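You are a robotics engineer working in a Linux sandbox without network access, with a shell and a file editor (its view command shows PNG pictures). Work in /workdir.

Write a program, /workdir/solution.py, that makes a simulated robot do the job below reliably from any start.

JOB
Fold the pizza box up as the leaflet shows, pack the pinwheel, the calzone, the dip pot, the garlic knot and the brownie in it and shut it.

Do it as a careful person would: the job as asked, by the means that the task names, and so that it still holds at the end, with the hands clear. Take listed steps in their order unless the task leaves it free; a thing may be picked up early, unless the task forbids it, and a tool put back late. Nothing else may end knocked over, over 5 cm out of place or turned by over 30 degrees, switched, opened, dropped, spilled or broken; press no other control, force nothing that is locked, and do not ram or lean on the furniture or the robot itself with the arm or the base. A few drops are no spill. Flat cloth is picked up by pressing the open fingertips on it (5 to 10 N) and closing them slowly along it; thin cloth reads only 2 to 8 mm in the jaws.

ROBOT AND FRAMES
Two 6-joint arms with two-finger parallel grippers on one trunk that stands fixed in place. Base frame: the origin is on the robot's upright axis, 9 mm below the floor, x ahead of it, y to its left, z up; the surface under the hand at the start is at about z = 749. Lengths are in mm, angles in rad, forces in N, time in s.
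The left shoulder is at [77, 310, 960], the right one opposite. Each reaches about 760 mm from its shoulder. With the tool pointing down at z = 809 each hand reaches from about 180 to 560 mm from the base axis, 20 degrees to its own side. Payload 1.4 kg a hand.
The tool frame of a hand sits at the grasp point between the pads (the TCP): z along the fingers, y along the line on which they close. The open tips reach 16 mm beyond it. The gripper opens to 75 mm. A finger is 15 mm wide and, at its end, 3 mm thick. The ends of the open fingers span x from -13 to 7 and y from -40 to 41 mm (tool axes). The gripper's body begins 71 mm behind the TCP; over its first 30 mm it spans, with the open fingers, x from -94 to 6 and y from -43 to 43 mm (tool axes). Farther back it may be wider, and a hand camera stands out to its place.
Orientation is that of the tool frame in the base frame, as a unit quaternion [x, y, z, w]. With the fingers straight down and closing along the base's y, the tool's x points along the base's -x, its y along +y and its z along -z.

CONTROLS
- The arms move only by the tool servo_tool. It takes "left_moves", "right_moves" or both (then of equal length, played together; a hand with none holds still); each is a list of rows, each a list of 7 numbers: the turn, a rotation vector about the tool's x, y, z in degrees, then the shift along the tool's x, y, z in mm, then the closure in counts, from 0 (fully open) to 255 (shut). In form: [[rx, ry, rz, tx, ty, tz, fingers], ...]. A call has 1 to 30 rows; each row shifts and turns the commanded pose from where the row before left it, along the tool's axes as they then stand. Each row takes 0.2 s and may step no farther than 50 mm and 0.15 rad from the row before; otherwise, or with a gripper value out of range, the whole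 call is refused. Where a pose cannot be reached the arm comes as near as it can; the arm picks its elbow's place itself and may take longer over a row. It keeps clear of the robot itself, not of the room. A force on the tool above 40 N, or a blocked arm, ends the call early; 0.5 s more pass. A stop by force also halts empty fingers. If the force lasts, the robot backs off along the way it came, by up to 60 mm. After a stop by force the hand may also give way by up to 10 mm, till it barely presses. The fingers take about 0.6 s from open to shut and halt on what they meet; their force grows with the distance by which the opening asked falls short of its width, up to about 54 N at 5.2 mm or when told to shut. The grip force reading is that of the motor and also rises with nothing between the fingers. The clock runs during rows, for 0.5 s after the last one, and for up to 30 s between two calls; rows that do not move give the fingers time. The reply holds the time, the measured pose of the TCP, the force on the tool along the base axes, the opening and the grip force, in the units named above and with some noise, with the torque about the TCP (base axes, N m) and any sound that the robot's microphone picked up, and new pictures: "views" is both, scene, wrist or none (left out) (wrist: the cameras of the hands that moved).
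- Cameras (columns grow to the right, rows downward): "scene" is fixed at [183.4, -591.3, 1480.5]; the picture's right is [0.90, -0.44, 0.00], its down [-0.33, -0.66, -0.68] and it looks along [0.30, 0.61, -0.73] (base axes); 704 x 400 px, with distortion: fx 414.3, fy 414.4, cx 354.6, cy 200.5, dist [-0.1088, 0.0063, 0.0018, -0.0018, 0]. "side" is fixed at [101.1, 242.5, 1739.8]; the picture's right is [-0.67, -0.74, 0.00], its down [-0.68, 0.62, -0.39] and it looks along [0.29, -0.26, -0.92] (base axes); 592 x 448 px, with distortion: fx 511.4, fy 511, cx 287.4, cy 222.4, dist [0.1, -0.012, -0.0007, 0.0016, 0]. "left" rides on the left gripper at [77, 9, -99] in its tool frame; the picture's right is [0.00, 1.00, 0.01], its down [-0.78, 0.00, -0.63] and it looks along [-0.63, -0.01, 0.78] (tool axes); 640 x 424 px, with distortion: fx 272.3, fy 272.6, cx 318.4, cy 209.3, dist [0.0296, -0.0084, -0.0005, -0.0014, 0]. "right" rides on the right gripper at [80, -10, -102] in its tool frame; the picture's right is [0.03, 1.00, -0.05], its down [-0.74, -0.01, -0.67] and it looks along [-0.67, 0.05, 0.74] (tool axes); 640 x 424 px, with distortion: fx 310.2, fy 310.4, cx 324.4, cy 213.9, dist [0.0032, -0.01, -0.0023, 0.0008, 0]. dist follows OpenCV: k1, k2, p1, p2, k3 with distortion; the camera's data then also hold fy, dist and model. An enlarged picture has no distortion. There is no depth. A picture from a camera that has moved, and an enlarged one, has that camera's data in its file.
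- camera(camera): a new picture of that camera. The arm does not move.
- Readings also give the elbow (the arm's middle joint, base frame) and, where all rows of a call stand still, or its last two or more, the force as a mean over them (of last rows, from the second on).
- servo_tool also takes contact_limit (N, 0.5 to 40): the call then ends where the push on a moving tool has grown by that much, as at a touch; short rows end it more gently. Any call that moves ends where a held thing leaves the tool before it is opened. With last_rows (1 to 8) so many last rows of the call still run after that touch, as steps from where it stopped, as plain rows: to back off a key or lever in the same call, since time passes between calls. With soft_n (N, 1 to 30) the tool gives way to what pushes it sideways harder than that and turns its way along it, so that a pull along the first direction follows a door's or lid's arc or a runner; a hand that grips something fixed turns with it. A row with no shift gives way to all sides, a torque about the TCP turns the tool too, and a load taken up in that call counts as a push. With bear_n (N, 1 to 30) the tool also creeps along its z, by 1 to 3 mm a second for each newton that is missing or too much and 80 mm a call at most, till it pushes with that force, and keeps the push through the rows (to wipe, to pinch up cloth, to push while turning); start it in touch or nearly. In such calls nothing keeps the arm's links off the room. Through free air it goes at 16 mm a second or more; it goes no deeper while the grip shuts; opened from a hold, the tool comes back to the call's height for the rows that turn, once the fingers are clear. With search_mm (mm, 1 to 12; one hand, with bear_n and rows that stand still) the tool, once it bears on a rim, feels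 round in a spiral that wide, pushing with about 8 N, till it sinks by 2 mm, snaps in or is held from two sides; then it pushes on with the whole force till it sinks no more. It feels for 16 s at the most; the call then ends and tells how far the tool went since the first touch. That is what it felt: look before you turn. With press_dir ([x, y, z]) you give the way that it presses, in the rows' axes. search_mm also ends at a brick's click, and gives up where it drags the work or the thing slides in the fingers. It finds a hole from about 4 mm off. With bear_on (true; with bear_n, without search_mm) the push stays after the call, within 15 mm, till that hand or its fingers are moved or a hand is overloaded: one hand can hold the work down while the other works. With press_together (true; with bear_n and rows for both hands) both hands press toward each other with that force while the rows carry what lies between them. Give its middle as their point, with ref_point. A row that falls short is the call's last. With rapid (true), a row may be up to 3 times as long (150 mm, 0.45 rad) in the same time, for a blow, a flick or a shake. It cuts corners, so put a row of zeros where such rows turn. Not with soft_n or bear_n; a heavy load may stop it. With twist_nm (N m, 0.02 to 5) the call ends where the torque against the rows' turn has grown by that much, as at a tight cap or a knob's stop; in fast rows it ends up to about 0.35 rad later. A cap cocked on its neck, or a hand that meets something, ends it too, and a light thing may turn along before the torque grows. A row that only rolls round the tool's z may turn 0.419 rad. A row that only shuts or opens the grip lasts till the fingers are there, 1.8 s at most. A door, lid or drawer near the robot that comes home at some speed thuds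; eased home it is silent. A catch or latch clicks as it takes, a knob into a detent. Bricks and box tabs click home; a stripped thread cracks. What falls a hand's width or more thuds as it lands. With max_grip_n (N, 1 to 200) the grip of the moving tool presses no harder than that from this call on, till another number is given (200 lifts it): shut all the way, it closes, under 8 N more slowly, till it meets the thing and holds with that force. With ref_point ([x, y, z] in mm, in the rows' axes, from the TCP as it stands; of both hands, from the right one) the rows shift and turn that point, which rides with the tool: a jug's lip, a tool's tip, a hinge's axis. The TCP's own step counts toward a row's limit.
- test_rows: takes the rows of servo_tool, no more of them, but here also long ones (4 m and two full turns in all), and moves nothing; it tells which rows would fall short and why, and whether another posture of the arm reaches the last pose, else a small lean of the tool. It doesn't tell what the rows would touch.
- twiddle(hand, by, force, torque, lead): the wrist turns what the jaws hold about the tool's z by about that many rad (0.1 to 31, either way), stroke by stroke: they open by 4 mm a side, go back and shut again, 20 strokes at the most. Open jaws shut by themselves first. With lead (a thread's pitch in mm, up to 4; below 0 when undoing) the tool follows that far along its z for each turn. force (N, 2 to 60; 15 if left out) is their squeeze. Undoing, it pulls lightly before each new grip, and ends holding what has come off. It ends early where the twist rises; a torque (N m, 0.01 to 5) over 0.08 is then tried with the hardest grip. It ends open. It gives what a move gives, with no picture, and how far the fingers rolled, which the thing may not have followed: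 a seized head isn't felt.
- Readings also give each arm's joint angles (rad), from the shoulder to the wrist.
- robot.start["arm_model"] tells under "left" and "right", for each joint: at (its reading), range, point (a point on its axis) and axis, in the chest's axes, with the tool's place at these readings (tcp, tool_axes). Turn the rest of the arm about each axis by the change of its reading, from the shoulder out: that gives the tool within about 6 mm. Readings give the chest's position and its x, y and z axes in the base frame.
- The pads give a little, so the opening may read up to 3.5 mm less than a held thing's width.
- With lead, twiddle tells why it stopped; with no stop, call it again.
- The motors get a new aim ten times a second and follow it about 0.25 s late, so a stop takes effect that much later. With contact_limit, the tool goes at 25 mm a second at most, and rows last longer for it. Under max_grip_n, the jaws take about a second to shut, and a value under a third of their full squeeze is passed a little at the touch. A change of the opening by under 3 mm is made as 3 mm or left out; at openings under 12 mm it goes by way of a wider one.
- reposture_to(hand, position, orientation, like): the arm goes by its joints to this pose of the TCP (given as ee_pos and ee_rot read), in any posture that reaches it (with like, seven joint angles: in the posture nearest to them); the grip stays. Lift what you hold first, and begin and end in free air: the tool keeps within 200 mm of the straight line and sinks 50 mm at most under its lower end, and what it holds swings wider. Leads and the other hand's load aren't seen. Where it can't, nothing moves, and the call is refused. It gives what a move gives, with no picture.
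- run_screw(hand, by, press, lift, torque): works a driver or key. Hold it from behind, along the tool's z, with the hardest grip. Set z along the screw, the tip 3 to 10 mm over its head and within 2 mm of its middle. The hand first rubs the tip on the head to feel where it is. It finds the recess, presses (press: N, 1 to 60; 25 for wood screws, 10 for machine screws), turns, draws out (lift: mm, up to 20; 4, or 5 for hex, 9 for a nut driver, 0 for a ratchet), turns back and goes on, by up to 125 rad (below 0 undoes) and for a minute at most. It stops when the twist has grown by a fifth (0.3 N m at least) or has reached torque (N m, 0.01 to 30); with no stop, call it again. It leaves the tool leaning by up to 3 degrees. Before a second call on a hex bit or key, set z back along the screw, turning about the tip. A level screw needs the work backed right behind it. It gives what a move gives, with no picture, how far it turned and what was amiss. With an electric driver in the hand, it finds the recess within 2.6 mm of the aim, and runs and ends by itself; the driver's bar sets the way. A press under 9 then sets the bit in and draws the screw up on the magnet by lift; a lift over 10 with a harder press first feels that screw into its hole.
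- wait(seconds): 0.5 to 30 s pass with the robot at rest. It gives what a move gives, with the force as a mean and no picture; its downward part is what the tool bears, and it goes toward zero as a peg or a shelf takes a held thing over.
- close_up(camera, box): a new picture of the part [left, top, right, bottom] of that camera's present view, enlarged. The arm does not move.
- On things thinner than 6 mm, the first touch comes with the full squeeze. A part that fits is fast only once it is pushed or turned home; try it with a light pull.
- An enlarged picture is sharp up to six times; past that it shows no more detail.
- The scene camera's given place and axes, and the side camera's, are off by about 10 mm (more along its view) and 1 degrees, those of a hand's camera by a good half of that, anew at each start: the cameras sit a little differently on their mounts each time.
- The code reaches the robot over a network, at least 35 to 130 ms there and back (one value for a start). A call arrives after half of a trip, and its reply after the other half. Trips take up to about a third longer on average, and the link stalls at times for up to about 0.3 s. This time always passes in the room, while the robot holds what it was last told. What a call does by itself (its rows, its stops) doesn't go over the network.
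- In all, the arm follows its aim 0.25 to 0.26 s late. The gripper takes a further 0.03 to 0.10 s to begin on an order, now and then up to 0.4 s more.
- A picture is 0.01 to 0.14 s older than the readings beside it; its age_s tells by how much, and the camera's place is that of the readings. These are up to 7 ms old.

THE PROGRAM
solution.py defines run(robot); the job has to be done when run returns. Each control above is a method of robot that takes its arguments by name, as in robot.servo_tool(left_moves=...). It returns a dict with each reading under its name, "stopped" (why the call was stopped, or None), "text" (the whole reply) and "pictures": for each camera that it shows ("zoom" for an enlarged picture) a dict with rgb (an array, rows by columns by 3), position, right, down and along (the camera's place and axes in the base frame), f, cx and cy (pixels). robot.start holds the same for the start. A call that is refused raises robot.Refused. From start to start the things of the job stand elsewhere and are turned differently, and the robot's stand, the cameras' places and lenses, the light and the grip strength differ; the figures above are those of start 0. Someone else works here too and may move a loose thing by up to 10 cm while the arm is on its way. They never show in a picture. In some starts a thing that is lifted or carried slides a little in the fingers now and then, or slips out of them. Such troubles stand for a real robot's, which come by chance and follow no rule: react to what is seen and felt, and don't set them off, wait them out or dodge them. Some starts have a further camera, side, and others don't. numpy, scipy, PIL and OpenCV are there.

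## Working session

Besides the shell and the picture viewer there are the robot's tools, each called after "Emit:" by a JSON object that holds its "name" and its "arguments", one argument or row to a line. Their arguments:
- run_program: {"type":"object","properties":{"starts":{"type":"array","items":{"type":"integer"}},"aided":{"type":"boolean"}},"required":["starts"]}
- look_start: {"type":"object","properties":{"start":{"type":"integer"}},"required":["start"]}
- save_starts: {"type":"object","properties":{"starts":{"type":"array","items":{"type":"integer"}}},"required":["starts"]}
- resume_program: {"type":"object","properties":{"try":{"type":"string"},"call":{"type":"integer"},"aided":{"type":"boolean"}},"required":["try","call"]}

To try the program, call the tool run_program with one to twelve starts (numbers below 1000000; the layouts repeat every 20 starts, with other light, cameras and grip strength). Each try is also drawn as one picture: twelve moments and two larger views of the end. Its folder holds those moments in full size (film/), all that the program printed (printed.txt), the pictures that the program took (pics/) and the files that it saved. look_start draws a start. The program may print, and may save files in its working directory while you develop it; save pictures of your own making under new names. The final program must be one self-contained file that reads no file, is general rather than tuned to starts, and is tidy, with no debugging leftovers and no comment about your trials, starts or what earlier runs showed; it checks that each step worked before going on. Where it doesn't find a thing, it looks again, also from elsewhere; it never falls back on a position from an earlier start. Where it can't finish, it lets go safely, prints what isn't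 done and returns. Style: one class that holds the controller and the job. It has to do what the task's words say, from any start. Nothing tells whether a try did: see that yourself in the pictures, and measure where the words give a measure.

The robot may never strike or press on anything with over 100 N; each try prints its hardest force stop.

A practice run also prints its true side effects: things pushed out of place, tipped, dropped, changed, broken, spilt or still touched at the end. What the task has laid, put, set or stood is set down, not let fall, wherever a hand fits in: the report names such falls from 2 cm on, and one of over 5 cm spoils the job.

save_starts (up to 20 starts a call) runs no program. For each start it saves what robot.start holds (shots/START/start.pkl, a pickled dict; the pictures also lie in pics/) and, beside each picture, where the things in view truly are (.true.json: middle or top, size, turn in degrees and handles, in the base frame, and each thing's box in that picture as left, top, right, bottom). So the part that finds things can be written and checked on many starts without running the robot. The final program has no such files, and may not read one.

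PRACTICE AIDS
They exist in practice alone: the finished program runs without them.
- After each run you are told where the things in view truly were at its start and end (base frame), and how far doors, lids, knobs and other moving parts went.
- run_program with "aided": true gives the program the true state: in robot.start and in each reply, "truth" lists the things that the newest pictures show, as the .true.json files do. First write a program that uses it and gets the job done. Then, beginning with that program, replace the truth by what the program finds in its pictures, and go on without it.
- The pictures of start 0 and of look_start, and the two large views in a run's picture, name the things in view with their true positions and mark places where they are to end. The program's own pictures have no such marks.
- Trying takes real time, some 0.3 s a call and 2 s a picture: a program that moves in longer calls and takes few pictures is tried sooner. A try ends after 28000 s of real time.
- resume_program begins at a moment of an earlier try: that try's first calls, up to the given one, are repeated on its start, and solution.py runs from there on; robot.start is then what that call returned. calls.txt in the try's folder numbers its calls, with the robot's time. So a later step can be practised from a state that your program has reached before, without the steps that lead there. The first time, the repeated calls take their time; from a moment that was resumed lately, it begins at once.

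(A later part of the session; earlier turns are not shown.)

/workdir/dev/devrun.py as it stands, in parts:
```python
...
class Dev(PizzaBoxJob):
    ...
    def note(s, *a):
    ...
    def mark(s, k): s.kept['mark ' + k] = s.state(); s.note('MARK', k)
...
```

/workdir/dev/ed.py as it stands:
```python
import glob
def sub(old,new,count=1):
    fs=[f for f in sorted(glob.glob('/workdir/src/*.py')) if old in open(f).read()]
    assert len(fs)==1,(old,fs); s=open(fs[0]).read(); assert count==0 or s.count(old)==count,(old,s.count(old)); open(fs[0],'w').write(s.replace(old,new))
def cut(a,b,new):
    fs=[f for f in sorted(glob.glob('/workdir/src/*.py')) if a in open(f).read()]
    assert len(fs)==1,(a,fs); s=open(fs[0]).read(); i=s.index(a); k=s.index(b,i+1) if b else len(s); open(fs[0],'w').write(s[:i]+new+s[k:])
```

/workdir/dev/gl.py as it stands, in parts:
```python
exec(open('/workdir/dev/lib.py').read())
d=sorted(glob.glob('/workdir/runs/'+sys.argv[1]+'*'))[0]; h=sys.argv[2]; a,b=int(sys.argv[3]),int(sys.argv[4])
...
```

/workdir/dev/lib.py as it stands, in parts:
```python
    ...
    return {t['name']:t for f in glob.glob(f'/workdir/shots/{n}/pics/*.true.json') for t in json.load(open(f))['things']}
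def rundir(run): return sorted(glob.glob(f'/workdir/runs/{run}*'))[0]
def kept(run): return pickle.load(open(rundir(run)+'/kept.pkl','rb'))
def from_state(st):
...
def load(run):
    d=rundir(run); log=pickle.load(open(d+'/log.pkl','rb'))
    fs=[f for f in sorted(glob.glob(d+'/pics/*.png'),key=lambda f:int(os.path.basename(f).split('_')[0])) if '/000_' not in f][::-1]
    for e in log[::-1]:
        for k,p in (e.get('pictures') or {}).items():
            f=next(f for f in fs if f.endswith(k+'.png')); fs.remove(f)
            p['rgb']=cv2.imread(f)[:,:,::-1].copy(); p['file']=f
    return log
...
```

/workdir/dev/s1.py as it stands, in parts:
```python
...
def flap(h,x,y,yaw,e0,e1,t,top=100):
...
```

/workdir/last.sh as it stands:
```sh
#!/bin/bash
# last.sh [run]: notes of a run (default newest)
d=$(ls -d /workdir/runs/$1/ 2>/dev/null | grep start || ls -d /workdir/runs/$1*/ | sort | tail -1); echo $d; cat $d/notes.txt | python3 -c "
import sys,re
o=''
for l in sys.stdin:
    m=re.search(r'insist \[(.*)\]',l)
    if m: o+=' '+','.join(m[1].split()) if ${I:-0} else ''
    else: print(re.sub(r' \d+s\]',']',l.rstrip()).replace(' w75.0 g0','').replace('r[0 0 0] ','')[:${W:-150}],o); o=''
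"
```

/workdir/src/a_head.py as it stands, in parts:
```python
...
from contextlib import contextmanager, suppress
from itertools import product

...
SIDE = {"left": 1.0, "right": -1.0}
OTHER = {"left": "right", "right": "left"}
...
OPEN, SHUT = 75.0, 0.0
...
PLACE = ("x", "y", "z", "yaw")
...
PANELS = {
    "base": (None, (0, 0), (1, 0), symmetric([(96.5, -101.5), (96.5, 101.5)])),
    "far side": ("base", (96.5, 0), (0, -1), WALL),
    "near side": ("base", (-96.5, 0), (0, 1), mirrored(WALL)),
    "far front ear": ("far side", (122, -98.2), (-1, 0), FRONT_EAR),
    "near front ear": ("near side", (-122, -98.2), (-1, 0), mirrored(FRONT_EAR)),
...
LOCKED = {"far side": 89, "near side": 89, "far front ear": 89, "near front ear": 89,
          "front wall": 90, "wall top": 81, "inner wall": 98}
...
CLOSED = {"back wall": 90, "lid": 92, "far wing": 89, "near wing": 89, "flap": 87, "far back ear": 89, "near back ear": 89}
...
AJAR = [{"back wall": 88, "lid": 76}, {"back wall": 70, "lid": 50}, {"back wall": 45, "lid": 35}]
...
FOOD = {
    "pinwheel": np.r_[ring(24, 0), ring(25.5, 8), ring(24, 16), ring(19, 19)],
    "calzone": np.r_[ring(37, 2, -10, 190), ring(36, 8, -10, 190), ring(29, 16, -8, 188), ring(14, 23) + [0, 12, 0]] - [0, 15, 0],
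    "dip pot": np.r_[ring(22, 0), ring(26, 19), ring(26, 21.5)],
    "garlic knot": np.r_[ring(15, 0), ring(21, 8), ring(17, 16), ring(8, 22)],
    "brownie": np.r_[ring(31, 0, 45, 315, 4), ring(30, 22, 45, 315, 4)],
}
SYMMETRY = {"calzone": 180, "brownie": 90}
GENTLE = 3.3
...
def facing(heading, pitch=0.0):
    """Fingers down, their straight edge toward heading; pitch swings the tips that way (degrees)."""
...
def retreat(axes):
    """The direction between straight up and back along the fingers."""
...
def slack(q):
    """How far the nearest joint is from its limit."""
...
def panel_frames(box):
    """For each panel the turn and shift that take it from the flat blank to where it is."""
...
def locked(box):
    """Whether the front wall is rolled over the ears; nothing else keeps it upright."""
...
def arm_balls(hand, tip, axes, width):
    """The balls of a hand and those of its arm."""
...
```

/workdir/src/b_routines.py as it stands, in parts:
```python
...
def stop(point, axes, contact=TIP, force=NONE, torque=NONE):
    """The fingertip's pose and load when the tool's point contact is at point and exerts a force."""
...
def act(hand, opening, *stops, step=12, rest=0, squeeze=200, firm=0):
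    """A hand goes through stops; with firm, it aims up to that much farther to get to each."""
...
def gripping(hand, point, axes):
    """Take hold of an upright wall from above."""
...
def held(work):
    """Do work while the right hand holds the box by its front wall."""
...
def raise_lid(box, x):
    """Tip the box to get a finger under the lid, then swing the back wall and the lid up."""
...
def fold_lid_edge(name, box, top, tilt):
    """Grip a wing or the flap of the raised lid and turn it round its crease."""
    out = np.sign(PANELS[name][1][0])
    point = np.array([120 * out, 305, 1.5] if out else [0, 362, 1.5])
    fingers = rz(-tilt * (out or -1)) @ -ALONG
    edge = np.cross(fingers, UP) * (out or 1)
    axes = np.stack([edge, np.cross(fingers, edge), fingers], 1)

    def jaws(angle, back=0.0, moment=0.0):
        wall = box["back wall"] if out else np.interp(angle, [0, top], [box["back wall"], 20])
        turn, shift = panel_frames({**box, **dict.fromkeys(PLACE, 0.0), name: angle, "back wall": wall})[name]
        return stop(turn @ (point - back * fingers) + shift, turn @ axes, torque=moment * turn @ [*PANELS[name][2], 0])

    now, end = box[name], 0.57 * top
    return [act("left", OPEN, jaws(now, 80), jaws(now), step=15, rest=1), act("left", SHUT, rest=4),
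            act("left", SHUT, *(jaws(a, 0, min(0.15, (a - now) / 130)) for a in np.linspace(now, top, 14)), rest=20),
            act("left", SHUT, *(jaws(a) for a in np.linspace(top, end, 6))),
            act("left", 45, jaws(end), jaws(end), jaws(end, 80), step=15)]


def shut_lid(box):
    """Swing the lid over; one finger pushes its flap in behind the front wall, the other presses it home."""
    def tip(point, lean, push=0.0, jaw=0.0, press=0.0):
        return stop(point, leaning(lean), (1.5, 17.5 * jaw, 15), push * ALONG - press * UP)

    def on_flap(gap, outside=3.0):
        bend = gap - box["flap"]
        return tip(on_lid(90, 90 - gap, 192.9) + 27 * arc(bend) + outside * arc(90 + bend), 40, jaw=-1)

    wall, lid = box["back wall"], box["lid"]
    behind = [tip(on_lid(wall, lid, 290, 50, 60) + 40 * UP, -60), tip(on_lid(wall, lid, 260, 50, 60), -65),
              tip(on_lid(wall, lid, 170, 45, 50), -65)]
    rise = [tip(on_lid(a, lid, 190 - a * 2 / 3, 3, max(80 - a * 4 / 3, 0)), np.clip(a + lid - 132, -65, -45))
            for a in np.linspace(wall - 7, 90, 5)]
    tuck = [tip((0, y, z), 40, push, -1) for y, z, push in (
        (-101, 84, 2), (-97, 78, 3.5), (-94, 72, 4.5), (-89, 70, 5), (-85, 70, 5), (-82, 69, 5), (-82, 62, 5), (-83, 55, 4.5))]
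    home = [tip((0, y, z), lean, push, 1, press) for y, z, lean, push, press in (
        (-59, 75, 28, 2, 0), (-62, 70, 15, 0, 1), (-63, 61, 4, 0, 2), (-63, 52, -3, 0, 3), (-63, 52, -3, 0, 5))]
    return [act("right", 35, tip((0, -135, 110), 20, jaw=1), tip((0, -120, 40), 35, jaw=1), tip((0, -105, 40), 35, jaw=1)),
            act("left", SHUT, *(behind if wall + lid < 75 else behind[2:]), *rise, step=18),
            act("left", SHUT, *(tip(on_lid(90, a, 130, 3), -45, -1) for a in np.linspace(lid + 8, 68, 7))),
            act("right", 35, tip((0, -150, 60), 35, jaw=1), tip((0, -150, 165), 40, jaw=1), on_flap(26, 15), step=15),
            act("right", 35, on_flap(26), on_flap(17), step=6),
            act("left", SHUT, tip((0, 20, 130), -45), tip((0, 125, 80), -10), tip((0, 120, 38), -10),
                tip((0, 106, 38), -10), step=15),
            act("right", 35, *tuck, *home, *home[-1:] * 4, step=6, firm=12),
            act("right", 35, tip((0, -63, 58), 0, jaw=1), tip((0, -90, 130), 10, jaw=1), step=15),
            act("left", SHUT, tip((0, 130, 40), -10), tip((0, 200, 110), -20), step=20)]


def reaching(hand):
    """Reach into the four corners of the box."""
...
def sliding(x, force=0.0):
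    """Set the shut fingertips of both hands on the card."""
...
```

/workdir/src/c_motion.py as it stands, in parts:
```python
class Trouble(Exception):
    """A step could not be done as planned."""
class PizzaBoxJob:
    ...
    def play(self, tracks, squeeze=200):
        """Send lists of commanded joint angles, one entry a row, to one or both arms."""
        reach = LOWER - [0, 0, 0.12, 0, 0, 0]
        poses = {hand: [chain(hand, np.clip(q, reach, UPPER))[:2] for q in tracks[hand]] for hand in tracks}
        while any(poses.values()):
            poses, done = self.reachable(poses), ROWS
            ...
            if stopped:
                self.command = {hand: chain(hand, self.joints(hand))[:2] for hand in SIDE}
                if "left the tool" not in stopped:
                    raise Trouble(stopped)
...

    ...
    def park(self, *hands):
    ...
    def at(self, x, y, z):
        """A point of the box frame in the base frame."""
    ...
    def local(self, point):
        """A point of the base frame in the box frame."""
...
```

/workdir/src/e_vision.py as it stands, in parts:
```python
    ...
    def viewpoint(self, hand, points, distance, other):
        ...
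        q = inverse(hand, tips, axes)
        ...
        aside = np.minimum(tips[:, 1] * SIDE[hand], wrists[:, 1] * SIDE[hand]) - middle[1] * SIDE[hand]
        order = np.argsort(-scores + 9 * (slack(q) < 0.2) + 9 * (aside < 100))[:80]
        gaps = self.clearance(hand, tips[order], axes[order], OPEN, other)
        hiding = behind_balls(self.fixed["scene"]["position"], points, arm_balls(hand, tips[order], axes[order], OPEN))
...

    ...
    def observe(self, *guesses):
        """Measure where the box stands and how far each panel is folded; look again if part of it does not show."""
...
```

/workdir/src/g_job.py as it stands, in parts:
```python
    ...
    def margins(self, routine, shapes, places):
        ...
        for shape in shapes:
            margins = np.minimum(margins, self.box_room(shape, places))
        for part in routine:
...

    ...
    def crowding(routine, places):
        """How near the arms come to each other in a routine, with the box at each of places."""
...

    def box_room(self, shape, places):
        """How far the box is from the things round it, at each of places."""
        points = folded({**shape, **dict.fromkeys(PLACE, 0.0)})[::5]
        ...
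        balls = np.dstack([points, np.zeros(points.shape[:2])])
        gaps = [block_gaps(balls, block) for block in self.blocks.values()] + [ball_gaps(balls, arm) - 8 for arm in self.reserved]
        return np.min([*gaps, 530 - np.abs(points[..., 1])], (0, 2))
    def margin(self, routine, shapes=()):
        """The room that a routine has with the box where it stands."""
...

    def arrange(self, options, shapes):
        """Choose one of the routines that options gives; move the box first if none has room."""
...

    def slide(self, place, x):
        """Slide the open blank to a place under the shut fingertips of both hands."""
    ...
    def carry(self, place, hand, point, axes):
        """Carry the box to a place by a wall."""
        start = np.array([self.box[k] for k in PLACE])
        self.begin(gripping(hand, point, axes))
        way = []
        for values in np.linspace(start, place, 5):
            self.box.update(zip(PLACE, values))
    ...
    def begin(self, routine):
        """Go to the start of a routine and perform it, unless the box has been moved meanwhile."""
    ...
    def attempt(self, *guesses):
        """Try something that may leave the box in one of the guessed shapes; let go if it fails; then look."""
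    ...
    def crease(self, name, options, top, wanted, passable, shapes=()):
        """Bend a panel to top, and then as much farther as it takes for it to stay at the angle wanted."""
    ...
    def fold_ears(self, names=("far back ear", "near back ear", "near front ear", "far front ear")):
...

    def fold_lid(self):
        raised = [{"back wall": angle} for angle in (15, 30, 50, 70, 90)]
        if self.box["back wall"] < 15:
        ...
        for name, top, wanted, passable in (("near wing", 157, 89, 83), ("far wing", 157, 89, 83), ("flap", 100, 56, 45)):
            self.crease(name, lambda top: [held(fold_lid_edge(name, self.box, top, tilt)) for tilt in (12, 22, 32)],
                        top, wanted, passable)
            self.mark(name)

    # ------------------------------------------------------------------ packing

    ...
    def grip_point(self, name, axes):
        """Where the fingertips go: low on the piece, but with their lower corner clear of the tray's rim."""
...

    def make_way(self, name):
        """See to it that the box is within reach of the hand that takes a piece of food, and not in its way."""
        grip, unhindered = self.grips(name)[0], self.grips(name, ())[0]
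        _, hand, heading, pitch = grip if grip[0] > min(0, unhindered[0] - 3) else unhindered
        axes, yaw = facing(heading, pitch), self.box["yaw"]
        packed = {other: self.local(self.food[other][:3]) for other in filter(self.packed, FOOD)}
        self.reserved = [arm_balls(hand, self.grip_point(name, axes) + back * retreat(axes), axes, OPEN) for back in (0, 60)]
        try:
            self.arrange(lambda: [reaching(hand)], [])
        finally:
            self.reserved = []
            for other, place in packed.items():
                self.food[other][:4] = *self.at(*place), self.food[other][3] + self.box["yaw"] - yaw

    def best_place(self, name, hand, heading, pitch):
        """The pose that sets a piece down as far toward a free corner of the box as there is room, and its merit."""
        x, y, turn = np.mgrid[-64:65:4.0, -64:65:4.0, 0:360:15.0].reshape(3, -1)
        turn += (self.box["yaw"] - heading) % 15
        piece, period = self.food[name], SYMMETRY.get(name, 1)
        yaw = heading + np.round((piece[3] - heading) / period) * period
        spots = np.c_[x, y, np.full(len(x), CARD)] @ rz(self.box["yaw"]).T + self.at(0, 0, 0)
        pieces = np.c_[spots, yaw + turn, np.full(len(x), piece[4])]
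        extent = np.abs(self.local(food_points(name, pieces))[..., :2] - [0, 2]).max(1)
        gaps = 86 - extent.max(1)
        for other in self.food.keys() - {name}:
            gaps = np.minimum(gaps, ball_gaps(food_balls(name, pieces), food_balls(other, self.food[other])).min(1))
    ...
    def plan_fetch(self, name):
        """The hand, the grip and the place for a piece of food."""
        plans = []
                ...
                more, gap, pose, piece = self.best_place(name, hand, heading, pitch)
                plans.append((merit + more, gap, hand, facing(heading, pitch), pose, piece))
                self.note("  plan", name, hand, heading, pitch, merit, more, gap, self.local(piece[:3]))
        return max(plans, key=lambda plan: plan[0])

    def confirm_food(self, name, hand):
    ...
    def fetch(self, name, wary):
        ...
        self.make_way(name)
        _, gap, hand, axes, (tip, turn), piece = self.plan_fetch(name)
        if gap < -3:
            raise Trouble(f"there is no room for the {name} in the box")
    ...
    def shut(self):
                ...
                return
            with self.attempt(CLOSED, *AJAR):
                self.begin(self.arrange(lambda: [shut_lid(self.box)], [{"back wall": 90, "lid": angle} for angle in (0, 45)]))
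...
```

```bash
cd /workdir && for s in 0 2 3 4 6 10 12 13 15 11; do sed '/MARK to shut/q' runs/068_start$s/notes.txt | grep WRONG | python3 -c "
import sys,re
o=[]
for l in sys.stdin:
    n=l.split()[0][1:]
    for k,a,b in re.findall(r'WRONG (\w+)=(-?\d+)\((-?\d+)\)',l):
        if abs(int(a)-int(b))>12 and k not in('wt','iw'): o.append(f'{n}:{k}={a}({b})')
print($s,*o)"; done; cat src/f_track.py
```

```text
0
2
3 1129:fw=19(90)
4
6 975:fw=117(89)
10
12 404:ffe=-1(-38) 606:ffe=-3(-37)
13
15
11

    # ------------------------------------------------------------------ tracking the box

    @staticmethod
    def unhidden(view):
        """An image that is 1 where no arm is in the way."""
        mask = np.zeros(view["rgb"].shape[:2], np.float32)
        mask[3:-3, 3:-3] = 1
        for ball in view["arms"]:
            ray = ball[:3] - view["position"]
            if ray @ view["axes"][:, 2] > ball[3] + 20:
                rim = ball[:3] + ball[3] * unit(np.cross(ray, ring(1, 0) @ view["axes"].T))
                pixels, inside = project(view, rim)
                if inside.any():
                    cv2.fillConvexPoly(mask, np.int32(pixels), 0)
        return cv2.erode(mask, np.ones((5, 5)))

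    def with_edges(self, view, place):
        """The view with maps of its edges, spread by 5 mm and by 1.3 mm at the distance of place."""
        scale = view["f"] / np.linalg.norm(place - view["position"])
        flutes = cv2.getStructuringElement(cv2.MORPH_ELLIPSE, (2 * int(2.3 * scale + 0.5) + 1,) * 2)
        light = cv2.morphologyEx(view["rgb"].min(2) + np.float32(30), cv2.MORPH_OPEN, flutes)
        light = cv2.GaussianBlur(light, (0, 0), max(0.9 * scale, 0.9))
        slope = np.dstack([cv2.Sobel(light, -1, 1 - k, k) for k in (0, 1)])
        slope -= cv2.GaussianBlur(slope, (0, 0), 4 * max(scale, 1))
        mask = view["free"]
        strength = np.linalg.norm(slope, axis=2) / cv2.dilate(light, np.ones((7, 7))) * max(scale, 1)
        strength = np.clip(2 * strength - 0.4, 0, 1) * mask
        strength *= cv2.Canny(*cv2.split(np.int16(10 * slope)), 50, 50, L2gradient=True) > 0
        edges, on = np.zeros((*mask.shape, 4), np.float32), strength > 0
        edges[on] = harmonics(-slope[on]) * strength[on, None]
        return {**view, "edges": [np.dstack([cv2.GaussianBlur(edges, (0, 0), s) * np.float32(2.5 * s), mask])
                                  for s in (5 * scale, max(1.3 * scale, 1))]}

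    @staticmethod
    def box_match(views, fine, box, panels=PANELS, shifts=NONE[None]):
        """For shapes of the box, each with shifts: how much of the panels' outline (mm) shows, and how much should."""
        turns, origins = mid_planes(box)
        angles = np.stack([np.broadcast_to(box[name], len(turns)) for name in PANELS], 1)
        every = 2 if fine or len(panels) < 2 else 4
        use = np.nonzero(np.isin(OUTLINES[2], [list(PANELS).index(name) for name in panels]))[0][::every]
        use = use[(OUTLINES[3][use] < 0) | (angles.max(0)[np.maximum(OUTLINES[2], OUTLINES[3])[use]] > 50)]
        flat, normals, owners, beyond = (column[use] for column in OUTLINES)
        faces, outward = turns[..., 2][:, owners], apply(turns[:, owners], normals)
        points = apply(turns[:, owners], flat * [1, 1, 0]) + origins[:, owners] + outward * (beyond >= 0)[:, None]
        tangents = np.cross(faces, outward)
        bent = (angles[:, np.maximum(owners, beyond)] > 50) & (points[..., 2] > box["z"] + 9)
        shown, due = 0.0, 0.0
        for view in views:
            rays, hidden = unit(view["position"] - points), covered(view["position"], points, turns, origins)
            length = 3 * every * ~hidden * np.sqrt(1.001 - np.sum(tangents * rays, -1) ** 2)
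            cut = (beyond < 0) & (np.sum(outward * rays, -1) > 0.2)
            for side in (1, -1):
                brinks, facing_eye = points + 1.5 * side * faces, side * np.sum(faces * rays, -1) > 0
                on_top = side * faces[..., 2] > 0.5
                weights = length * np.where(beyond < 0, facing_eye | cut & (brinks[..., 2] > box["z"] + 9), 0.6 * bent * facing_eye * (side < 0))
                along = project(view, brinks + side * tangents)[0] - project(view, brinks)[0]
                pattern = np.float32(harmonics(along[..., ::-1] * [-1, 1]))
                pattern[..., :2] *= (cut | on_top)[..., None]
                found = pick(view["edges"][fine], project(view, brinks[:, None] + shifts[:, None])[0])
                shown += np.sum(np.minimum(np.einsum("hspk,hpk->hsp", found[..., :4], pattern) / 2, 1) * weights[:, None], -1)
                due += np.sum(found[..., 4] * (weights * (0.4 + 0.6 * (cut | on_top)))[:, None], -1)
        return shown, due

    def fit_place(self, views, fine, box, reach, step):
        """The box shifted by up to reach, and turned, to where it matches best."""
        shifts, yaws = lattice(reach, step), box["yaw"] + np.arange(-reach, reach + 0.01, step) / 3.5
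        scores = np.concatenate([self.box_match(views, fine, {**box, "yaw": some}, PANELS, shifts)[0]
                                 for some in np.array_split(yaws, 1 + len(yaws) * len(shifts) // 2000)])
        turn, best = np.unravel_index(scores.argmax(), scores.shape)
        return {**box, "x": box["x"] + shifts[best, 0], "y": box["y"] + shifts[best, 1], "yaw": yaws[turn]}

    def fit_folds(self, views, fine, box, choices):
        """The box with those of the choices of angles, for a panel and perhaps its child, that match best."""
        possible = np.all([angles > (-50 if "ear" in name else -2 if PANELS[name][0] == "base" else -14)
                           for name, angles in choices.items()], 0)
        choices = {name: np.r_[box[name], angles[possible]] for name, angles in choices.items()}
        shown, due = self.box_match(views, fine, {**box, **choices}, family(next(iter(choices))))
        change = sum(np.abs(angles - box[name]) for name, angles in choices.items())
        best = np.argmax((shown - 0.2 * due)[:, 0] - np.minimum(change / 2, 15))
        return {**box, **{name: angles[best] for name, angles in choices.items()}}

    def aligned(self, view, box):
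        """A hand's view with its camera shifted a little, so that the box matches best."""
        shifts = lattice(3.5 * (view["name"] in SIDE), 0.7) @ view["axes"].T
        shown = self.box_match([view], True, box, PANELS, shifts)[0][0]
        return {**view, "position": view["position"] - shifts[np.argmax(shown - 5 * np.sum(shifts ** 2, 1))]}

    def fit_box(self, views, box, reach):
        """The place and shape near those of box that match the views best, and how much outline shows and should."""
        box = self.fit_place(views, False, box, reach, 6)
        box = self.fit_place(views, True, box, 6, 1.5)
        free = [name for name in family("base")[1:] if not (name in LOCKED and locked(box))]
        for size in (2.0, 1.0, 0.5):
            steps, sharp = size * np.arange(-6, 7), [self.aligned(view, box) for view in views]
            for name in free if box["lid"] < 70 else ("back wall", "lid"):
                child = {"back wall": "lid", "front wall": "wall top"}.get(name)
                if size > 1:
                    box = self.fit_folds(sharp, not child and name != "lid", box, {name: np.arange(-50, 120, 2.0)})
                if child:
                    swing, kink = np.array(list(product(steps / 3, steps[::2]))).T
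                    box = self.fit_folds(sharp, True, box, {name: box[name] + swing + kink, child: box[child] - 1.4 * kink})
                else:
                    box = self.fit_folds(sharp, True, box, {name: box[name] + steps})
            box = self.fit_place(sharp + [view for view in views if view["name"] in self.fixed], True, box, 1.5 * size, size / 2)
        return box, *(length.item() for length in self.box_match(sharp, True, box))

    def track_box(self, views, reach):
        """Set the box to the best fit that its guessed shapes lead to; tell what of it does not show as it should."""
        views = [self.with_edges(view, self.at(0, 50, 20)) for view in views]
        sure = LOCKED if self.heard.count("click") > 1 else {}
        shapes = {tuple({**self.box, **guess, **sure}.items()) for guess in [{}, *self.guesses]}
        fits = [self.fit_box(views, dict(shape), reach) for shape in sorted(shapes)]
        box, shown, due = max(fits, key=lambda fit: fit[1] - 0.3 * fit[2])
        box.update(LOCKED if locked(box) else {})
        self.note("  fits", [(int(fit[1] - 0.3 * fit[2]), int(100 * fit[1] / (fit[2] + 1))) for fit in fits])
        if shown < 0.3 * due + 200:
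            return ["base"]
        changed = [name for name in PANELS if abs(box[name] - self.box[name]) > 12 or any(name in guess for guess in self.guesses)]
        self.box, matches = box, {name: self.box_match(views, True, box, family(name)) for name in changed}
        return [name for name, (shown, due) in matches.items()
                if shown < 0.2 * due + 40 and not (name in LOCKED and locked(box) or box["lid"] > 70 and name != "lid")]
```

```bash
cd /workdir && python3 dev/pv.py 068_start3 1120 1129 all 2 0.7; sed -n '/def observe/,/def confirm_box/p' src/e_vision.py; grep -A3 "^\[1129" runs/068_start3/notes.txt | head -3
```

```text
4
    def observe(self, *guesses):
        """Measure where the box stands and how far each panel is folded; look again if part of it does not show."""
        self.guesses, views, unclear = guesses or self.guesses, [], []
        for _ in range(3):
            points = np.concatenate([folded({**self.box, **guess})[::24] for guess in [{}, *self.guesses]])
            views += self.look_around(points, 450 if "base" in unclear else 370)
            unclear = self.track_box(views, 120 if "base" in unclear else 42)
            if not unclear:
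                break
            self.note("  unclear", unclear)
        if "base" in unclear:
            raise Trouble("the box is not in view")
        self.guesses = ()
        return views
[1129 1184s]   fits [[1388, 55], [1359, 55]]
[1129 1184s] seen [-2.1  1.6 -0.1] WRONG fw=19(90)  WRONG flap=2(-9) |
[1129 1184s] AGAIN far wing 19.0 157
```

View /tmp/m.png

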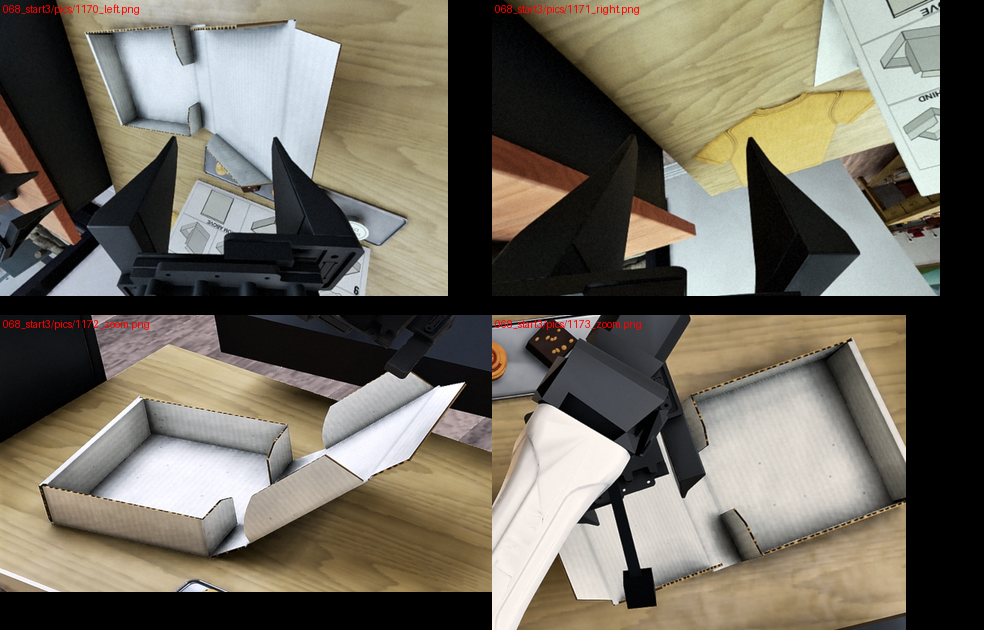

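```bash
cd /workdir && cat > /tmp/e3.py <<'E'
exec(open('/workdir/dev/ed.py').read())
sub('''        order = np.argsort(-scores + 9 * (slack(q) < 0.2) + 9 * (aside < 100))[:80]
''','''        scores -= 9 * (slack(q) < 0.2) + np.clip(100 - aside, 0, 400) / 100
        order = np.argsort(-scores)[:80]
''')
sub('np.arange(-50, 120, 2.0)','np.arange(-50, 103, 2.0)')
sub('''        box, shown, due = max(fits, key=lambda fit: fit[1] - 0.3 * fit[2])
''','''        box, shown, due = max(fits, key=lambda fit: fit[1] - 0.3 * fit[2])
        rivals = [fit[0] for fit in fits if fit[1] - 0.3 * fit[2] > shown - 0.3 * due - 50]
''')
sub('''        return [name for name, (shown, due) in matches.items()
                if shown < 0.2 * due + 40 and not (name in LOCKED and locked(box) or box["lid"] > 70 and name != "lid")]''',
'''        return [name for name, (shown, due) in matches.items()
                if (shown < 0.2 * due + 40 or any(abs(rival[name] - box[name]) > 20 for rival in rivals))
                and not (name in LOCKED and locked(box) or box["lid"] > 70 and name != "lid")]''')
sub('''                if "left the tool" not in stopped:''','''                if self.reading["stopped"] and "left the tool" not in stopped:''')
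cut('''    def arrange(self, options, shapes):''','''    def slide(self''','''    def better_place(self, routines, forms):
        """A place that gives one of the routines and these forms of the box room for little effort.

        The result is that room, the effort, and what to call to move the box there.
        """
        here, handles = np.array([[self.box[k] for k in PLACE]]), self.handles()
        grips = [gripping(*handle) for handle in handles] or [sliding(0), sliding(55)]
        shifts = np.r_[0 * here, self.random.normal(0, [50, 140, 0, 14], (3000, 4)), self.random.normal(0, [15, 30, 0, 4], (500, 4))]
        for last in (False, True):
            carrying = np.array([self.margins(grip, [], here + shifts).clip(max=self.margins(grip, [], here)) for grip in grips])
            on_the_way = np.min([self.box_room(self.box, here + shifts * k) for k in (0.2, 0.4, 0.6, 0.8)], 0)
            free = on_the_way > min(5, self.box_room(self.box, here)[0] - 1)
            free &= carrying.max(0) > min(2, carrying.max() - 1)
            shifts, carrying = shifts[free], carrying[:, free]
            there = np.array([self.margins(routine, forms, here + shifts) for routine in routines])
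            effort = np.linalg.norm(shifts * [1, 1, 0, 3], axis=1) / 25
            few = np.argsort(effort - np.minimum(there.max(0), 20) - 2 * np.minimum(there.max(0), 6))[:150]
            there = np.minimum(there[:, few], [self.crowding(routine, here + shifts[few]) for routine in routines]).max(0)
            there = np.minimum(there, self.crowding(grips[0], here + shifts[few]))
            order = np.argsort(effort[few] - np.minimum(there, 20) - 2 * np.minimum(there, 6))
            if not last:
                shifts = shifts[few[order[:12]]]
                shifts = np.r_[shifts, np.repeat(shifts, 60, 0) + self.random.normal(0, [10, 20, 0, 3], (60 * len(shifts), 4))]
        best = few[order[0]]
        place, grip = here[0] + shifts[best], carrying[:, best].argmax()
        self.note("move", here[0], "by", shifts[best], there[order[0]], carrying[:, best])
        return there[order[0]], effort[best], partial(self.carry, place, *handles[grip]) if handles else partial(self.slide, place, 55 * grip)

    def arrange(self, options, shapes):
        """Choose one of the routines that options gives; move the box first if none has room."""
        for enough in (6, 4, 2, 0, -4):
            routines, forms = options(), [{**self.box, **shape} for shape in ({}, *shapes)]
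            margins = [min(self.margin(routine, forms[1:]), 25) for routine in routines]
            self.note("margins", margins)
            if max(margins) >= enough:
                return routines[np.argmax(margins)]
            room, _, move_there = self.better_place(routines, forms)
            if room > max(margins) + 2:
                move_there()
                self.observe()
        raise Trouble("there is no room to work on the box")

''')
sub('''    def box_room(self, shape, places):
        """How far the box is from the things round it, at each of places."""''','''    def box_room(self, shape, places, arms=()):
        """How far the box is from the things round it and from the balls of arms, at each of places."""''')
sub('''for arm in self.reserved]''','''for arm in arms]''')
sub('''self.box_room(shape, places))''','''self.box_room(shape, places, self.reserved))''')
sub('''        start = np.array([self.box[k] for k in PLACE])
        self.begin(gripping(hand, point, axes))
''','''        start = np.array([self.box[k] for k in PLACE])
        self.park(OTHER[hand])
        self.begin(gripping(hand, point, axes))
''')
sub('''            self.crease(name, lambda top: [held(fold_lid_edge(name, self.box, top, tilt)) for tilt in (12, 22, 32)],
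                        top, wanted, passable)
''','''            self.crease(name, partial(self.lid_edge_folds, name), top, wanted, passable)
''')
sub('''    def fold_lid(self):
''','''    def lid_edge_folds(self, name, top):
        """The ways to fold a wing or the flap; a flat one may be started with a grip that cannot go all the way."""
        grips = [(top, 12), (top, 22), (top, 32)] + [(80, -8)] * int(self.box[name] < 20)
        return [held(fold_lid_edge(name, self.box, *grip)) for grip in grips]

    def fold_lid(self):
''')
cut('''    def make_way(self, name):''','''    def best_place(self''','''    def make_way(self, name):
        """Move the box where that gives a much better way to take a piece of food to it; tell whether it was moved."""
        now = max(merit + 6 * min(self.margin(reaching(hand)), 0) for merit, hand, _, _ in self.grips(name))
        best, move_there, unhindered = now + 4, None, self.grips(name, ())
        for hand in SIDE:
            for merit, _, heading, pitch in [grip for grip in unhindered if grip[1] == hand][:3:2]:
                if merit > best:
                    axes = facing(heading, pitch)
                    tips = [self.grip_point(name, axes) + back * retreat(axes) for back in (0, 75)]
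                    self.reserved = [arm_balls(hand, tip, axes, OPEN) for tip in tips]
                    room, effort, move = self.better_place([reaching(hand)], [self.box])
                    self.reserved = []
                    if merit + 6 * min(room - 6, 0) - effort > best:
                        best, move_there = merit + 6 * min(room - 6, 0) - effort, move
        self.note("  way", now, best)
        if move_there:
            packed = {other: (self.local(self.food[other][:3]), self.food[other][3] - self.box["yaw"])
                      for other in filter(self.packed, FOOD)}
            with self.attempt():
                move_there()
            for other, (place, yaw) in packed.items():
                self.food[other][:4] = *self.at(*place), yaw + self.box["yaw"]
        return bool(move_there)

''')
sub('from itertools import','from functools import partial\nfrom itertools import')
E
python3 /tmp/e3.py; cat > dev/p5.py <<'E'
"""p5.py RUNPREFIX...: play the packing planner from the mark 'fetch pinwheel'"""
exec(open('/workdir/dev/lib.py').read())
import time,re
for pre in sys.argv[1:]:
  for d in sorted(glob.glob('/workdir/runs/'+pre)):
    m=re.search(r'\[(\d+) \d+s\] MARK fetch pinwheel',open(d+'/notes.txt').read())
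    if not m: continue
    j=from_state([e['state'] for e in pickle.load(open(d+'/log.pkl','rb')) if e['state'] and e['n']>int(m[1])][0]); o=[]; j.reserved=[]
    j.note=lambda *a:None
    def carry(place,*a): o.append('mv%s'%np.int32(place[[0,1,3]]).tolist()); j.box.update(zip(PLACE,place))
    j.carry=carry; j.observe=lambda *a:None; t=time.time()
    for name in FOOD:
        j.make_way(name)
        total,gap,hand,axes,pose,piece=j.plan_fetch(name)[:6]
        g=[g for g in j.grips(name) if g[1]==hand and np.allclose(facing(*g[2:]),axes)][0]
        o.append('%s:%s%d m%d g%d;'%(name[:3],hand[0],g[3],g[0],gap)); j.food[name]=piece
    print(d.split('start')[-1],'%ds'%(time.time()-t),' '.join(o).replace(', ',','),flush=True)
E
(python3 dev/p5.py '068_start?' > /tmp/a.txt 2>&1 & python3 dev/p5.py '068_start1?' '062_start[579]' '062_start1?' > /tmp/b.txt 2>&1; wait); cat /tmp/a.txt /tmp/b.txt
```

```text
0 24s pin:l-28 m8 g5; mv[380,-122,11] cal:l-28 m7 g6; dip:l-28 m8 g8; gar:r-18 m10 g7; bro:r-28 m7 g16;
1 27s mv[388,-296,16] pin:r-28 m8 g5; cal:r-36 m6 g5; dip:r-44 m5 g5; gar:r-5 m13 g5; bro:r-28 m4 g13;
2 22s mv[407,-111,15] pin:l-18 m10 g5; cal:l-5 m13 g7; dip:l-28 m8 g6; gar:r-28 m8 g6; bro:r-18 m10 g12;
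3 29s pin:r-28 m7 g5; mv[345,-306,9] cal:r-28 m4 g6; dip:r-44 m5 g6; gar:r-5 m13 g6; bro:r-18 m8 g13;
4 19s pin:l-28 m8 g5; cal:r-28 m7 g6; dip:r-18 m10 g5; gar:r-5 m11 g5; bro:r-28 m8 g12;
6 24s pin:r-28 m8 g5; mv[373,-126,19] cal:l-5 m11 g7; dip:l-28 m8 g5; gar:l-28 m8 g7; bro:l-18 m10 g12;
8 33s mv[361,-297,4] pin:r-5 m13 g8; mv[341,-155,0] cal:l-28 m8 g5; dip:l-18 m10 g6; gar:r-18 m10 g7; bro:l-5 m13 g9;
10 26s mv[468,-221,29] pin:r-44 m0 g6; mv[402,-100,18] cal:l-44 m-11 g7; dip:r-44 m5 g5; gar:r-36 m6 g5; bro:l-18 m10 g13;
11 25s pin:r-28 m8 g6; mv[384,-292,15] cal:r-36 m-18 g6; dip:r-44 m5 g8; gar:r-18 m10 g5; bro:r-28 m6 g12;
12 39s mv[329,-231,10] pin:r-18 m10 g7; mv[329,-318,11] cal:r-28 m8 g5; dip:r-5 m13 g4; gar:r-5 m13 g6; bro:r-36 m3 g13;
13 24s mv[435,-172,30] pin:r-44 m3 g6; mv[393,-110,21] cal:l-18 m9 g5; dip:l-28 m8 g8; gar:l-36 m6 g5; bro:l-5 m12 g6;
5 29s mv[346,-150,2] pin:l-5 m13 g5; mv[368,-132,16] cal:l-18 m0 g7; dip:r-5 m13 g5; gar:r-18 m10 g6; bro:r-36 m6 g14;
7 27s mv[350,-147,-1] pin:l-28 m8 g4; mv[354,-138,8] cal:l-28 m0 g8; dip:r-18 m10 g6; gar:r-28 m8 g6; bro:l-28 m8 g13;
9 21s pin:l-28 m8 g5; mv[341,-151,1] cal:l-36 m6 g5; dip:r-28 m6 g6; gar:r-36 m6 g5; bro:r-36 m6 g12;
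14 23s pin:l-28 m8 g5; cal:r-28 m5 g5; dip:r-28 m8 g5; gar:r-5 m13 g8; bro:r-18 m10 g12;
18 24s pin:r-28 m8 g6; cal:l-44 m0 g5; mv[369,-140,10] dip:l-18 m10 g6; gar:r-18 m10 g7; bro:r-18 m10 g15;
```

```bash
cd /workdir && cat > dev/acc.py <<'E'
"""acc.py RUNGLOB: errors of the estimated angles of folded wings etc."""
import pickle,glob,sys,numpy as np,re
N={'near wing':'left lid wing','far wing':'right lid wing','flap':'lid flap','near back ear':'left back ear','far back ear':'right back ear'}
E={k:[] for k in N}
for d in sorted(glob.glob('/workdir/runs/'+sys.argv[1])):
    t=open(d+'/notes.txt').read(); m=re.search(r'\[(\d+) \d+s\] MARK flap',t); m2=re.search(r'\[(\d+) \d+s\] MARK to shut',t)
    if not m or not m2: continue
    seen=[int(n) for n in re.findall(r'\[(\d+) \d+s\] seen',t) if int(m[1])<=int(n)<=int(m2[1])]
    L=pickle.load(open(d+'/log.pkl','rb')); T={}
    for e in L:
        if seen and e['n']>seen[0] and e['state']:
            seen.pop(0)
            for k,v in N.items(): E[k].append(e['state']['box'][k]-T['pizza box '+v])
        for t in e.get('truth') or []: T[t['name']]=t.get('now')
for k,v in E.items(): print(k,len(v),np.percentile(v,[0,2,10,50,90,98,100]).round(1))
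E
python3 dev/acc.py '068*'; W=130 ./last.sh 068_start8 | sed -n '/MARK to shut/,$p' | grep -E "seen|margins|TROU" | sed -n 1,12p
```

```text
near wing 113 [-1.3 -1.  -0.5  0.5  1.7  2.4  2.8]
far wing 113 [-2.9 -2.8 -1.4  0.4  1.5  6.2 27.8]
flap 113 [-11.6 -10.4  -1.5   0.    1.8   4.3   8.4]
near back ear 113 [-80.1  -1.1  -0.5   0.4   1.    1.8   2.5]
far back ear 113 [-95.8  -1.1  -0.5   0.2   1.1   1.3   1.4]
[2102] margins [-66.6] 
[2131] seen [-1.7  0.1 -0.2] | 
[2131] margins [13.9] 
[2140] TROUBLE stopped in row 8 (left hand): the arm was blocked; the commanded pose is now the measured one 
[2158] seen [-2.4 -0.5 -0.4] | Y=-118 
[2158] margins [12.7] 
[2167] TROUBLE stopped in row 8 (left hand): the arm was blocked; the commanded pose is now the measured one 
[2185] seen [-2.2 -0.1 -0.3] | bw=6 Y=-110 
[2185] margins [7.18] 
[2250] seen [-0.3  1.6 -0.1] | 
[2250] margins [39.7] 
[2313] seen [ 0.  10.1 -0.1] | 
```

```bash
cd /workdir && cat > /tmp/e4.py <<'E'
exec(open('/workdir/dev/ed.py').read())
sub('''to take a piece of food to it; tell whether it was moved."""''','''to take a piece of food to it."""''')
sub('''        return bool(move_there)
''','')
sub('''plans.append((merit + more, gap, hand,''','''plans.append((merit + more, merit, gap, hand,''')
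sub('''        """The hand, the grip and the place for a piece of food."""''','''        """For a piece of food: the grip's merit, the room in the box, the hand, its axes, its last pose, the piece there."""''')
sub('''        return max(plans, key=lambda plan: plan[0])
''','''        return max(plans, key=lambda plan: plan[0])[1:]
''')
sub('''        _, gap, hand, axes, (tip, turn), piece = self.plan_fetch(name)
''','''        merit, gap, hand, axes, (tip, turn), piece = self.plan_fetch(name)
        if merit < (-40 if wary else -70):
            raise Trouble(f"there is no room to take the {name}")
''')
cut('''    def jaws(angle, back=0.0, moment=0.0):''','''

def shut_lid''','''    def jaws(angles, back=0.0, moment=0.0):
        turn, shift = panel_frames({**box, **dict.fromkeys(PLACE, 0.0), **dict(zip(names, angles))})[name]
        return stop(turn @ (point - back * fingers) + shift, turn @ axes, torque=moment * turn @ [*PANELS[name][2], 0])

    names = (name, "back wall", "lid")
    now = [box[panel] for panel in names]
    bent, end = (top, 34 if out else 20, 8), (0.57 * top, 34 if out else 27, 8)
    flatten = np.linspace(now, (now[0], 45, -10), 8) if box["lid"] > 20 else [now]
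    fold = np.linspace(flatten[-1], bent, 14)
    return [act("left", OPEN, jaws(now, 80), jaws(now), step=15, rest=1), act("left", SHUT, rest=4),
            act("left", SHUT, *map(jaws, flatten), *(jaws(a, 0, min(0.15, (a[0] - now[0]) / 130)) for a in fold), rest=20),
            act("left", SHUT, *map(jaws, np.linspace(bent, end, 6))),
            act("left", 45, jaws(end), jaws(end), jaws(end, 80), step=15)]
''')
sub('''    """Grip a wing or the flap of the raised lid and turn it round its crease."""''','''    """Grip a wing or the flap of the raised lid and turn it round its crease; flatten a bent lid on the way."""''')
cut('''    def fold_lid(self):''','''    # ------------------------------------------------------------------ packing''','''    def fold_lid(self, slope=30):
        """Raise the back wall to about slope with the lid in line, and fold the wings and the flap."""
        raised = [{"back wall": angle, "lid": 8} for angle in (15, 30, 50, 70, 90)]
        if self.box["back wall"] < slope / 2:
            self.fold_ears(("far back ear", "near back ear"))
        if self.box["lid"] > 20:
            with self.attempt(raised[1]):
                self.begin(self.arrange(partial(self.lid_edge_folds, min(WINGS, key=self.box.get), 157), raised))
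        self.crease("back wall", lambda _: [raise_lid(self.box, x) for x in (30, -30)], 90, slope, slope - 8, raised)
        self.mark("raised")
        for name in WINGS:
            self.crease(name, partial(self.lid_edge_folds, name), 157, 89, 83)
        self.crease("flap", partial(self.lid_edge_folds, "flap"), 100, 56, 42)
        self.mark("flap")

''')
sub('''            with self.attempt(CLOSED, *AJAR):''','''            if self.box["back wall"] + self.box["lid"] < 110:
                with suppress(Trouble):
                    self.fold_lid(16)
            with self.attempt(CLOSED, *AJAR):''')
sub('''SYMMETRY = {''','''WINGS = ("near wing", "far wing")
SYMMETRY = {''')
E
python3 /tmp/e4.py; grep -n "^AJAR\|^CLOSED\|^TRIES\|^LOCKED\|^CURLED" -A1 src/a_head.py; cat > dev/x10.py <<'E'
def experiment(j):
    j.shut()
E
python3 build.py x10 068_start11 1338
```

```text
25:TRIES = 6
26-PLACE = ("x", "y", "z", "yaw")
--
89:LOCKED = {"far side": 89, "near side": 89, "far front ear": 89, "near front ear": 89,
90-          "front wall": 90, "wall top": 81, "inner wall": 98}
91:CURLED = {"front wall": 50, "wall top": 50, "inner wall": 60}
92:CLOSED = {"back wall": 90, "lid": 92, "far wing": 89, "near wing": 89, "flap": 87, "far back ear": 89, "near back ear": 89}
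93-FRONT_GRIP = np.array([0.0, -98.0, 22.0])
94:AJAR = [{"back wall": 88, "lid": 76}, {"back wall": 70, "lid": 50}, {"back wall": 45, "lid": 35}]
95-
resume 068_start11 call 1338
```

```bash
cd /workdir && cat > dev/x10.py <<'E'
FAIL = 1
def experiment(j):
    if FAIL:
        with j.attempt(CLOSED, *AJAR):
            j.begin(j.arrange(lambda: [shut_lid(j.box)], [{"back wall": 90, "lid": angle} for angle in (0, 45)]))
    j.shut()
E
python3 build.py x10 068_start11 1338
```

```text
resume 068_start11 call 1338
```

Emit:
{"name": "resume_program", "arguments": {
  "try": "068_start11",
  "call": 1338,
  "aided": true
}}

```text
start 11: the program ran to its end; ended at 2079 s after 442 calls; force stops 0; side effects: none; picture: runs/069_start11/film.png
truly, at the start (base frame, mm): pizza box middle [371.0, -123.0, 739.0], turned -12.0 degrees; pinwheel middle [600.0, -138.0, 752.0], turned -144.0 degrees; pizza box inside top [371.0, -122.0, 741.0], turned -12.0 degrees; calzone middle [628.0, -80.0, 752.0], turned -29.0 degrees; dip pot middle [645.0, -12.0, 753.0], turned -134.0 degrees; garlic knot middle [596.0, -296.0, 754.0], turned -2.0 degrees; brownie middle [611.0, -204.0, 752.0], turned 30.0 degrees; pizza box front wall middle [344.0, -248.0, 739.0], turned to -0.0 degrees (shut 90.0, open 0.0); pizza box wall top middle [338.0, -276.0, 739.0], turned to -0.0 degrees (shut 90.0, open 0.0); pizza box inner wall middle [332.0, -304.0, 739.0], turned to 0.0 degrees (shut 90.0, open 0.0); pizza box left front ear middle [224.0, -222.0, 739.0], turned to -0.0 degrees (shut 90.0, open 0.0); pizza box right front ear middle [463.0, -274.0, 739.0], turned to -0.0 degrees (shut 90.0, open 0.0); pizza box left side middle [251.0, -98.0, 739.0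], turned to 0.0 degrees (shut 90.0, open 0.0); pizza box lid flap middle [448.0, 235.0, 739.0], turned to 0.0 degrees (shut 90.0, open 0.0); pizza box right side middle [490.0, -149.0, 739.0], turned to 0.0 degrees (shut 90.0, open 0.0); pizza box back wall middle [398.0, 1.0, 739.0], turned to -0.0 degrees (shut 90.0, open 0.0)
truly, at the end (base frame, mm): pizza box middle [376.0, -104.0, 739.0], turned 11.0 degrees; pinwheel middle [410.0, -90.0, 751.0], turned -148.0 degrees; pizza box inside top [376.0, -102.0, 741.0], turned 11.0 degrees; calzone middle [330.0, -61.0, 751.0], turned 8.0 degrees; dip pot middle [433.0, -156.0, 752.0], turned 107.0 degrees; garlic knot middle [341.0, -173.0, 753.0], turned 131.0 degrees; brownie middle [349.0, -125.0, 751.0], turned 86.0 degrees; pizza box left front ear middle [329.0, -213.0, 765.0], turned to 89.6 degrees (shut 90.0, open 0.0); pizza box wall top middle [395.0, -200.0, 790.0], turned to 85.5 degrees (shut 90.0, open 0.0); pizza box left lid wing middle [285.0, -117.0, 767.0], turned to 89.1 degrees (shut 90.0, open 0.0); pizza box left side middle [281.0, -121.0, 765.0], turned to 89.9 degrees (shut 90.0, open 0.0); pizza box lid middle [375.0, -97.0, 788.0], turned to 93.8 degrees (shut 90.0, open 0.0); pizza box inner wall middle [394.0, -197.0, 766.0], turned to 93.7 degrees (shut 90.0, open 0.0); pizza box lid flap middle [393.0, -192.0, 764.0], turned to 86.0 degrees (shut 90.0, open 0.0); pizza box front wall middle [395.0, -204.0, 765.0], turned to 89.5 degrees (shut 90.0, open 0.0); pizza box left back ear middle [291.0, -19.0, 765.0], turned to 89.5 degrees (shut 90.0, open 0.0)
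truly, parts that move: pizza box front wall turns from 90 (shut) to 0 (open) degrees: -0 at the start, -0.2 to 90.6 on the way, 89.5 at the end; pizza box wall top turns from 90 (shut) to 0 (open) degrees: -0 at the start, -0.1 to 98.2 on the way, 85.5 at the end; pizza box inner wall turns from 90 (shut) to 0 (open) degrees: 0 at the start, 0 to 109.2 on the way, 93.7 at the end; pizza box left front ear turns from 90 (shut) to 0 (open) degrees: -0 at the start, -34.7 to 156.6 on the way, 89.6 at the end; pizza box right front ear turns from 90 (shut) to 0 (open) degrees: -0 at the start, -27.9 to 149.9 on the way, 89.6 at the end; pizza box left side turns from 90 (shut) to 0 (open) degrees: 0 at the start, 0 to 148.4 on the way, 89.9 at the end; pizza box lid flap turns from 90 (shut) to 0 (open) degrees: 0 at the start, -17.5 to 129.2 on the way, 86 at the end; pizza box right side turns from 90 (shut) to 0 (open) degrees: 0 at the start, 0 to 146.4 on the way, 89.4 at the end
```

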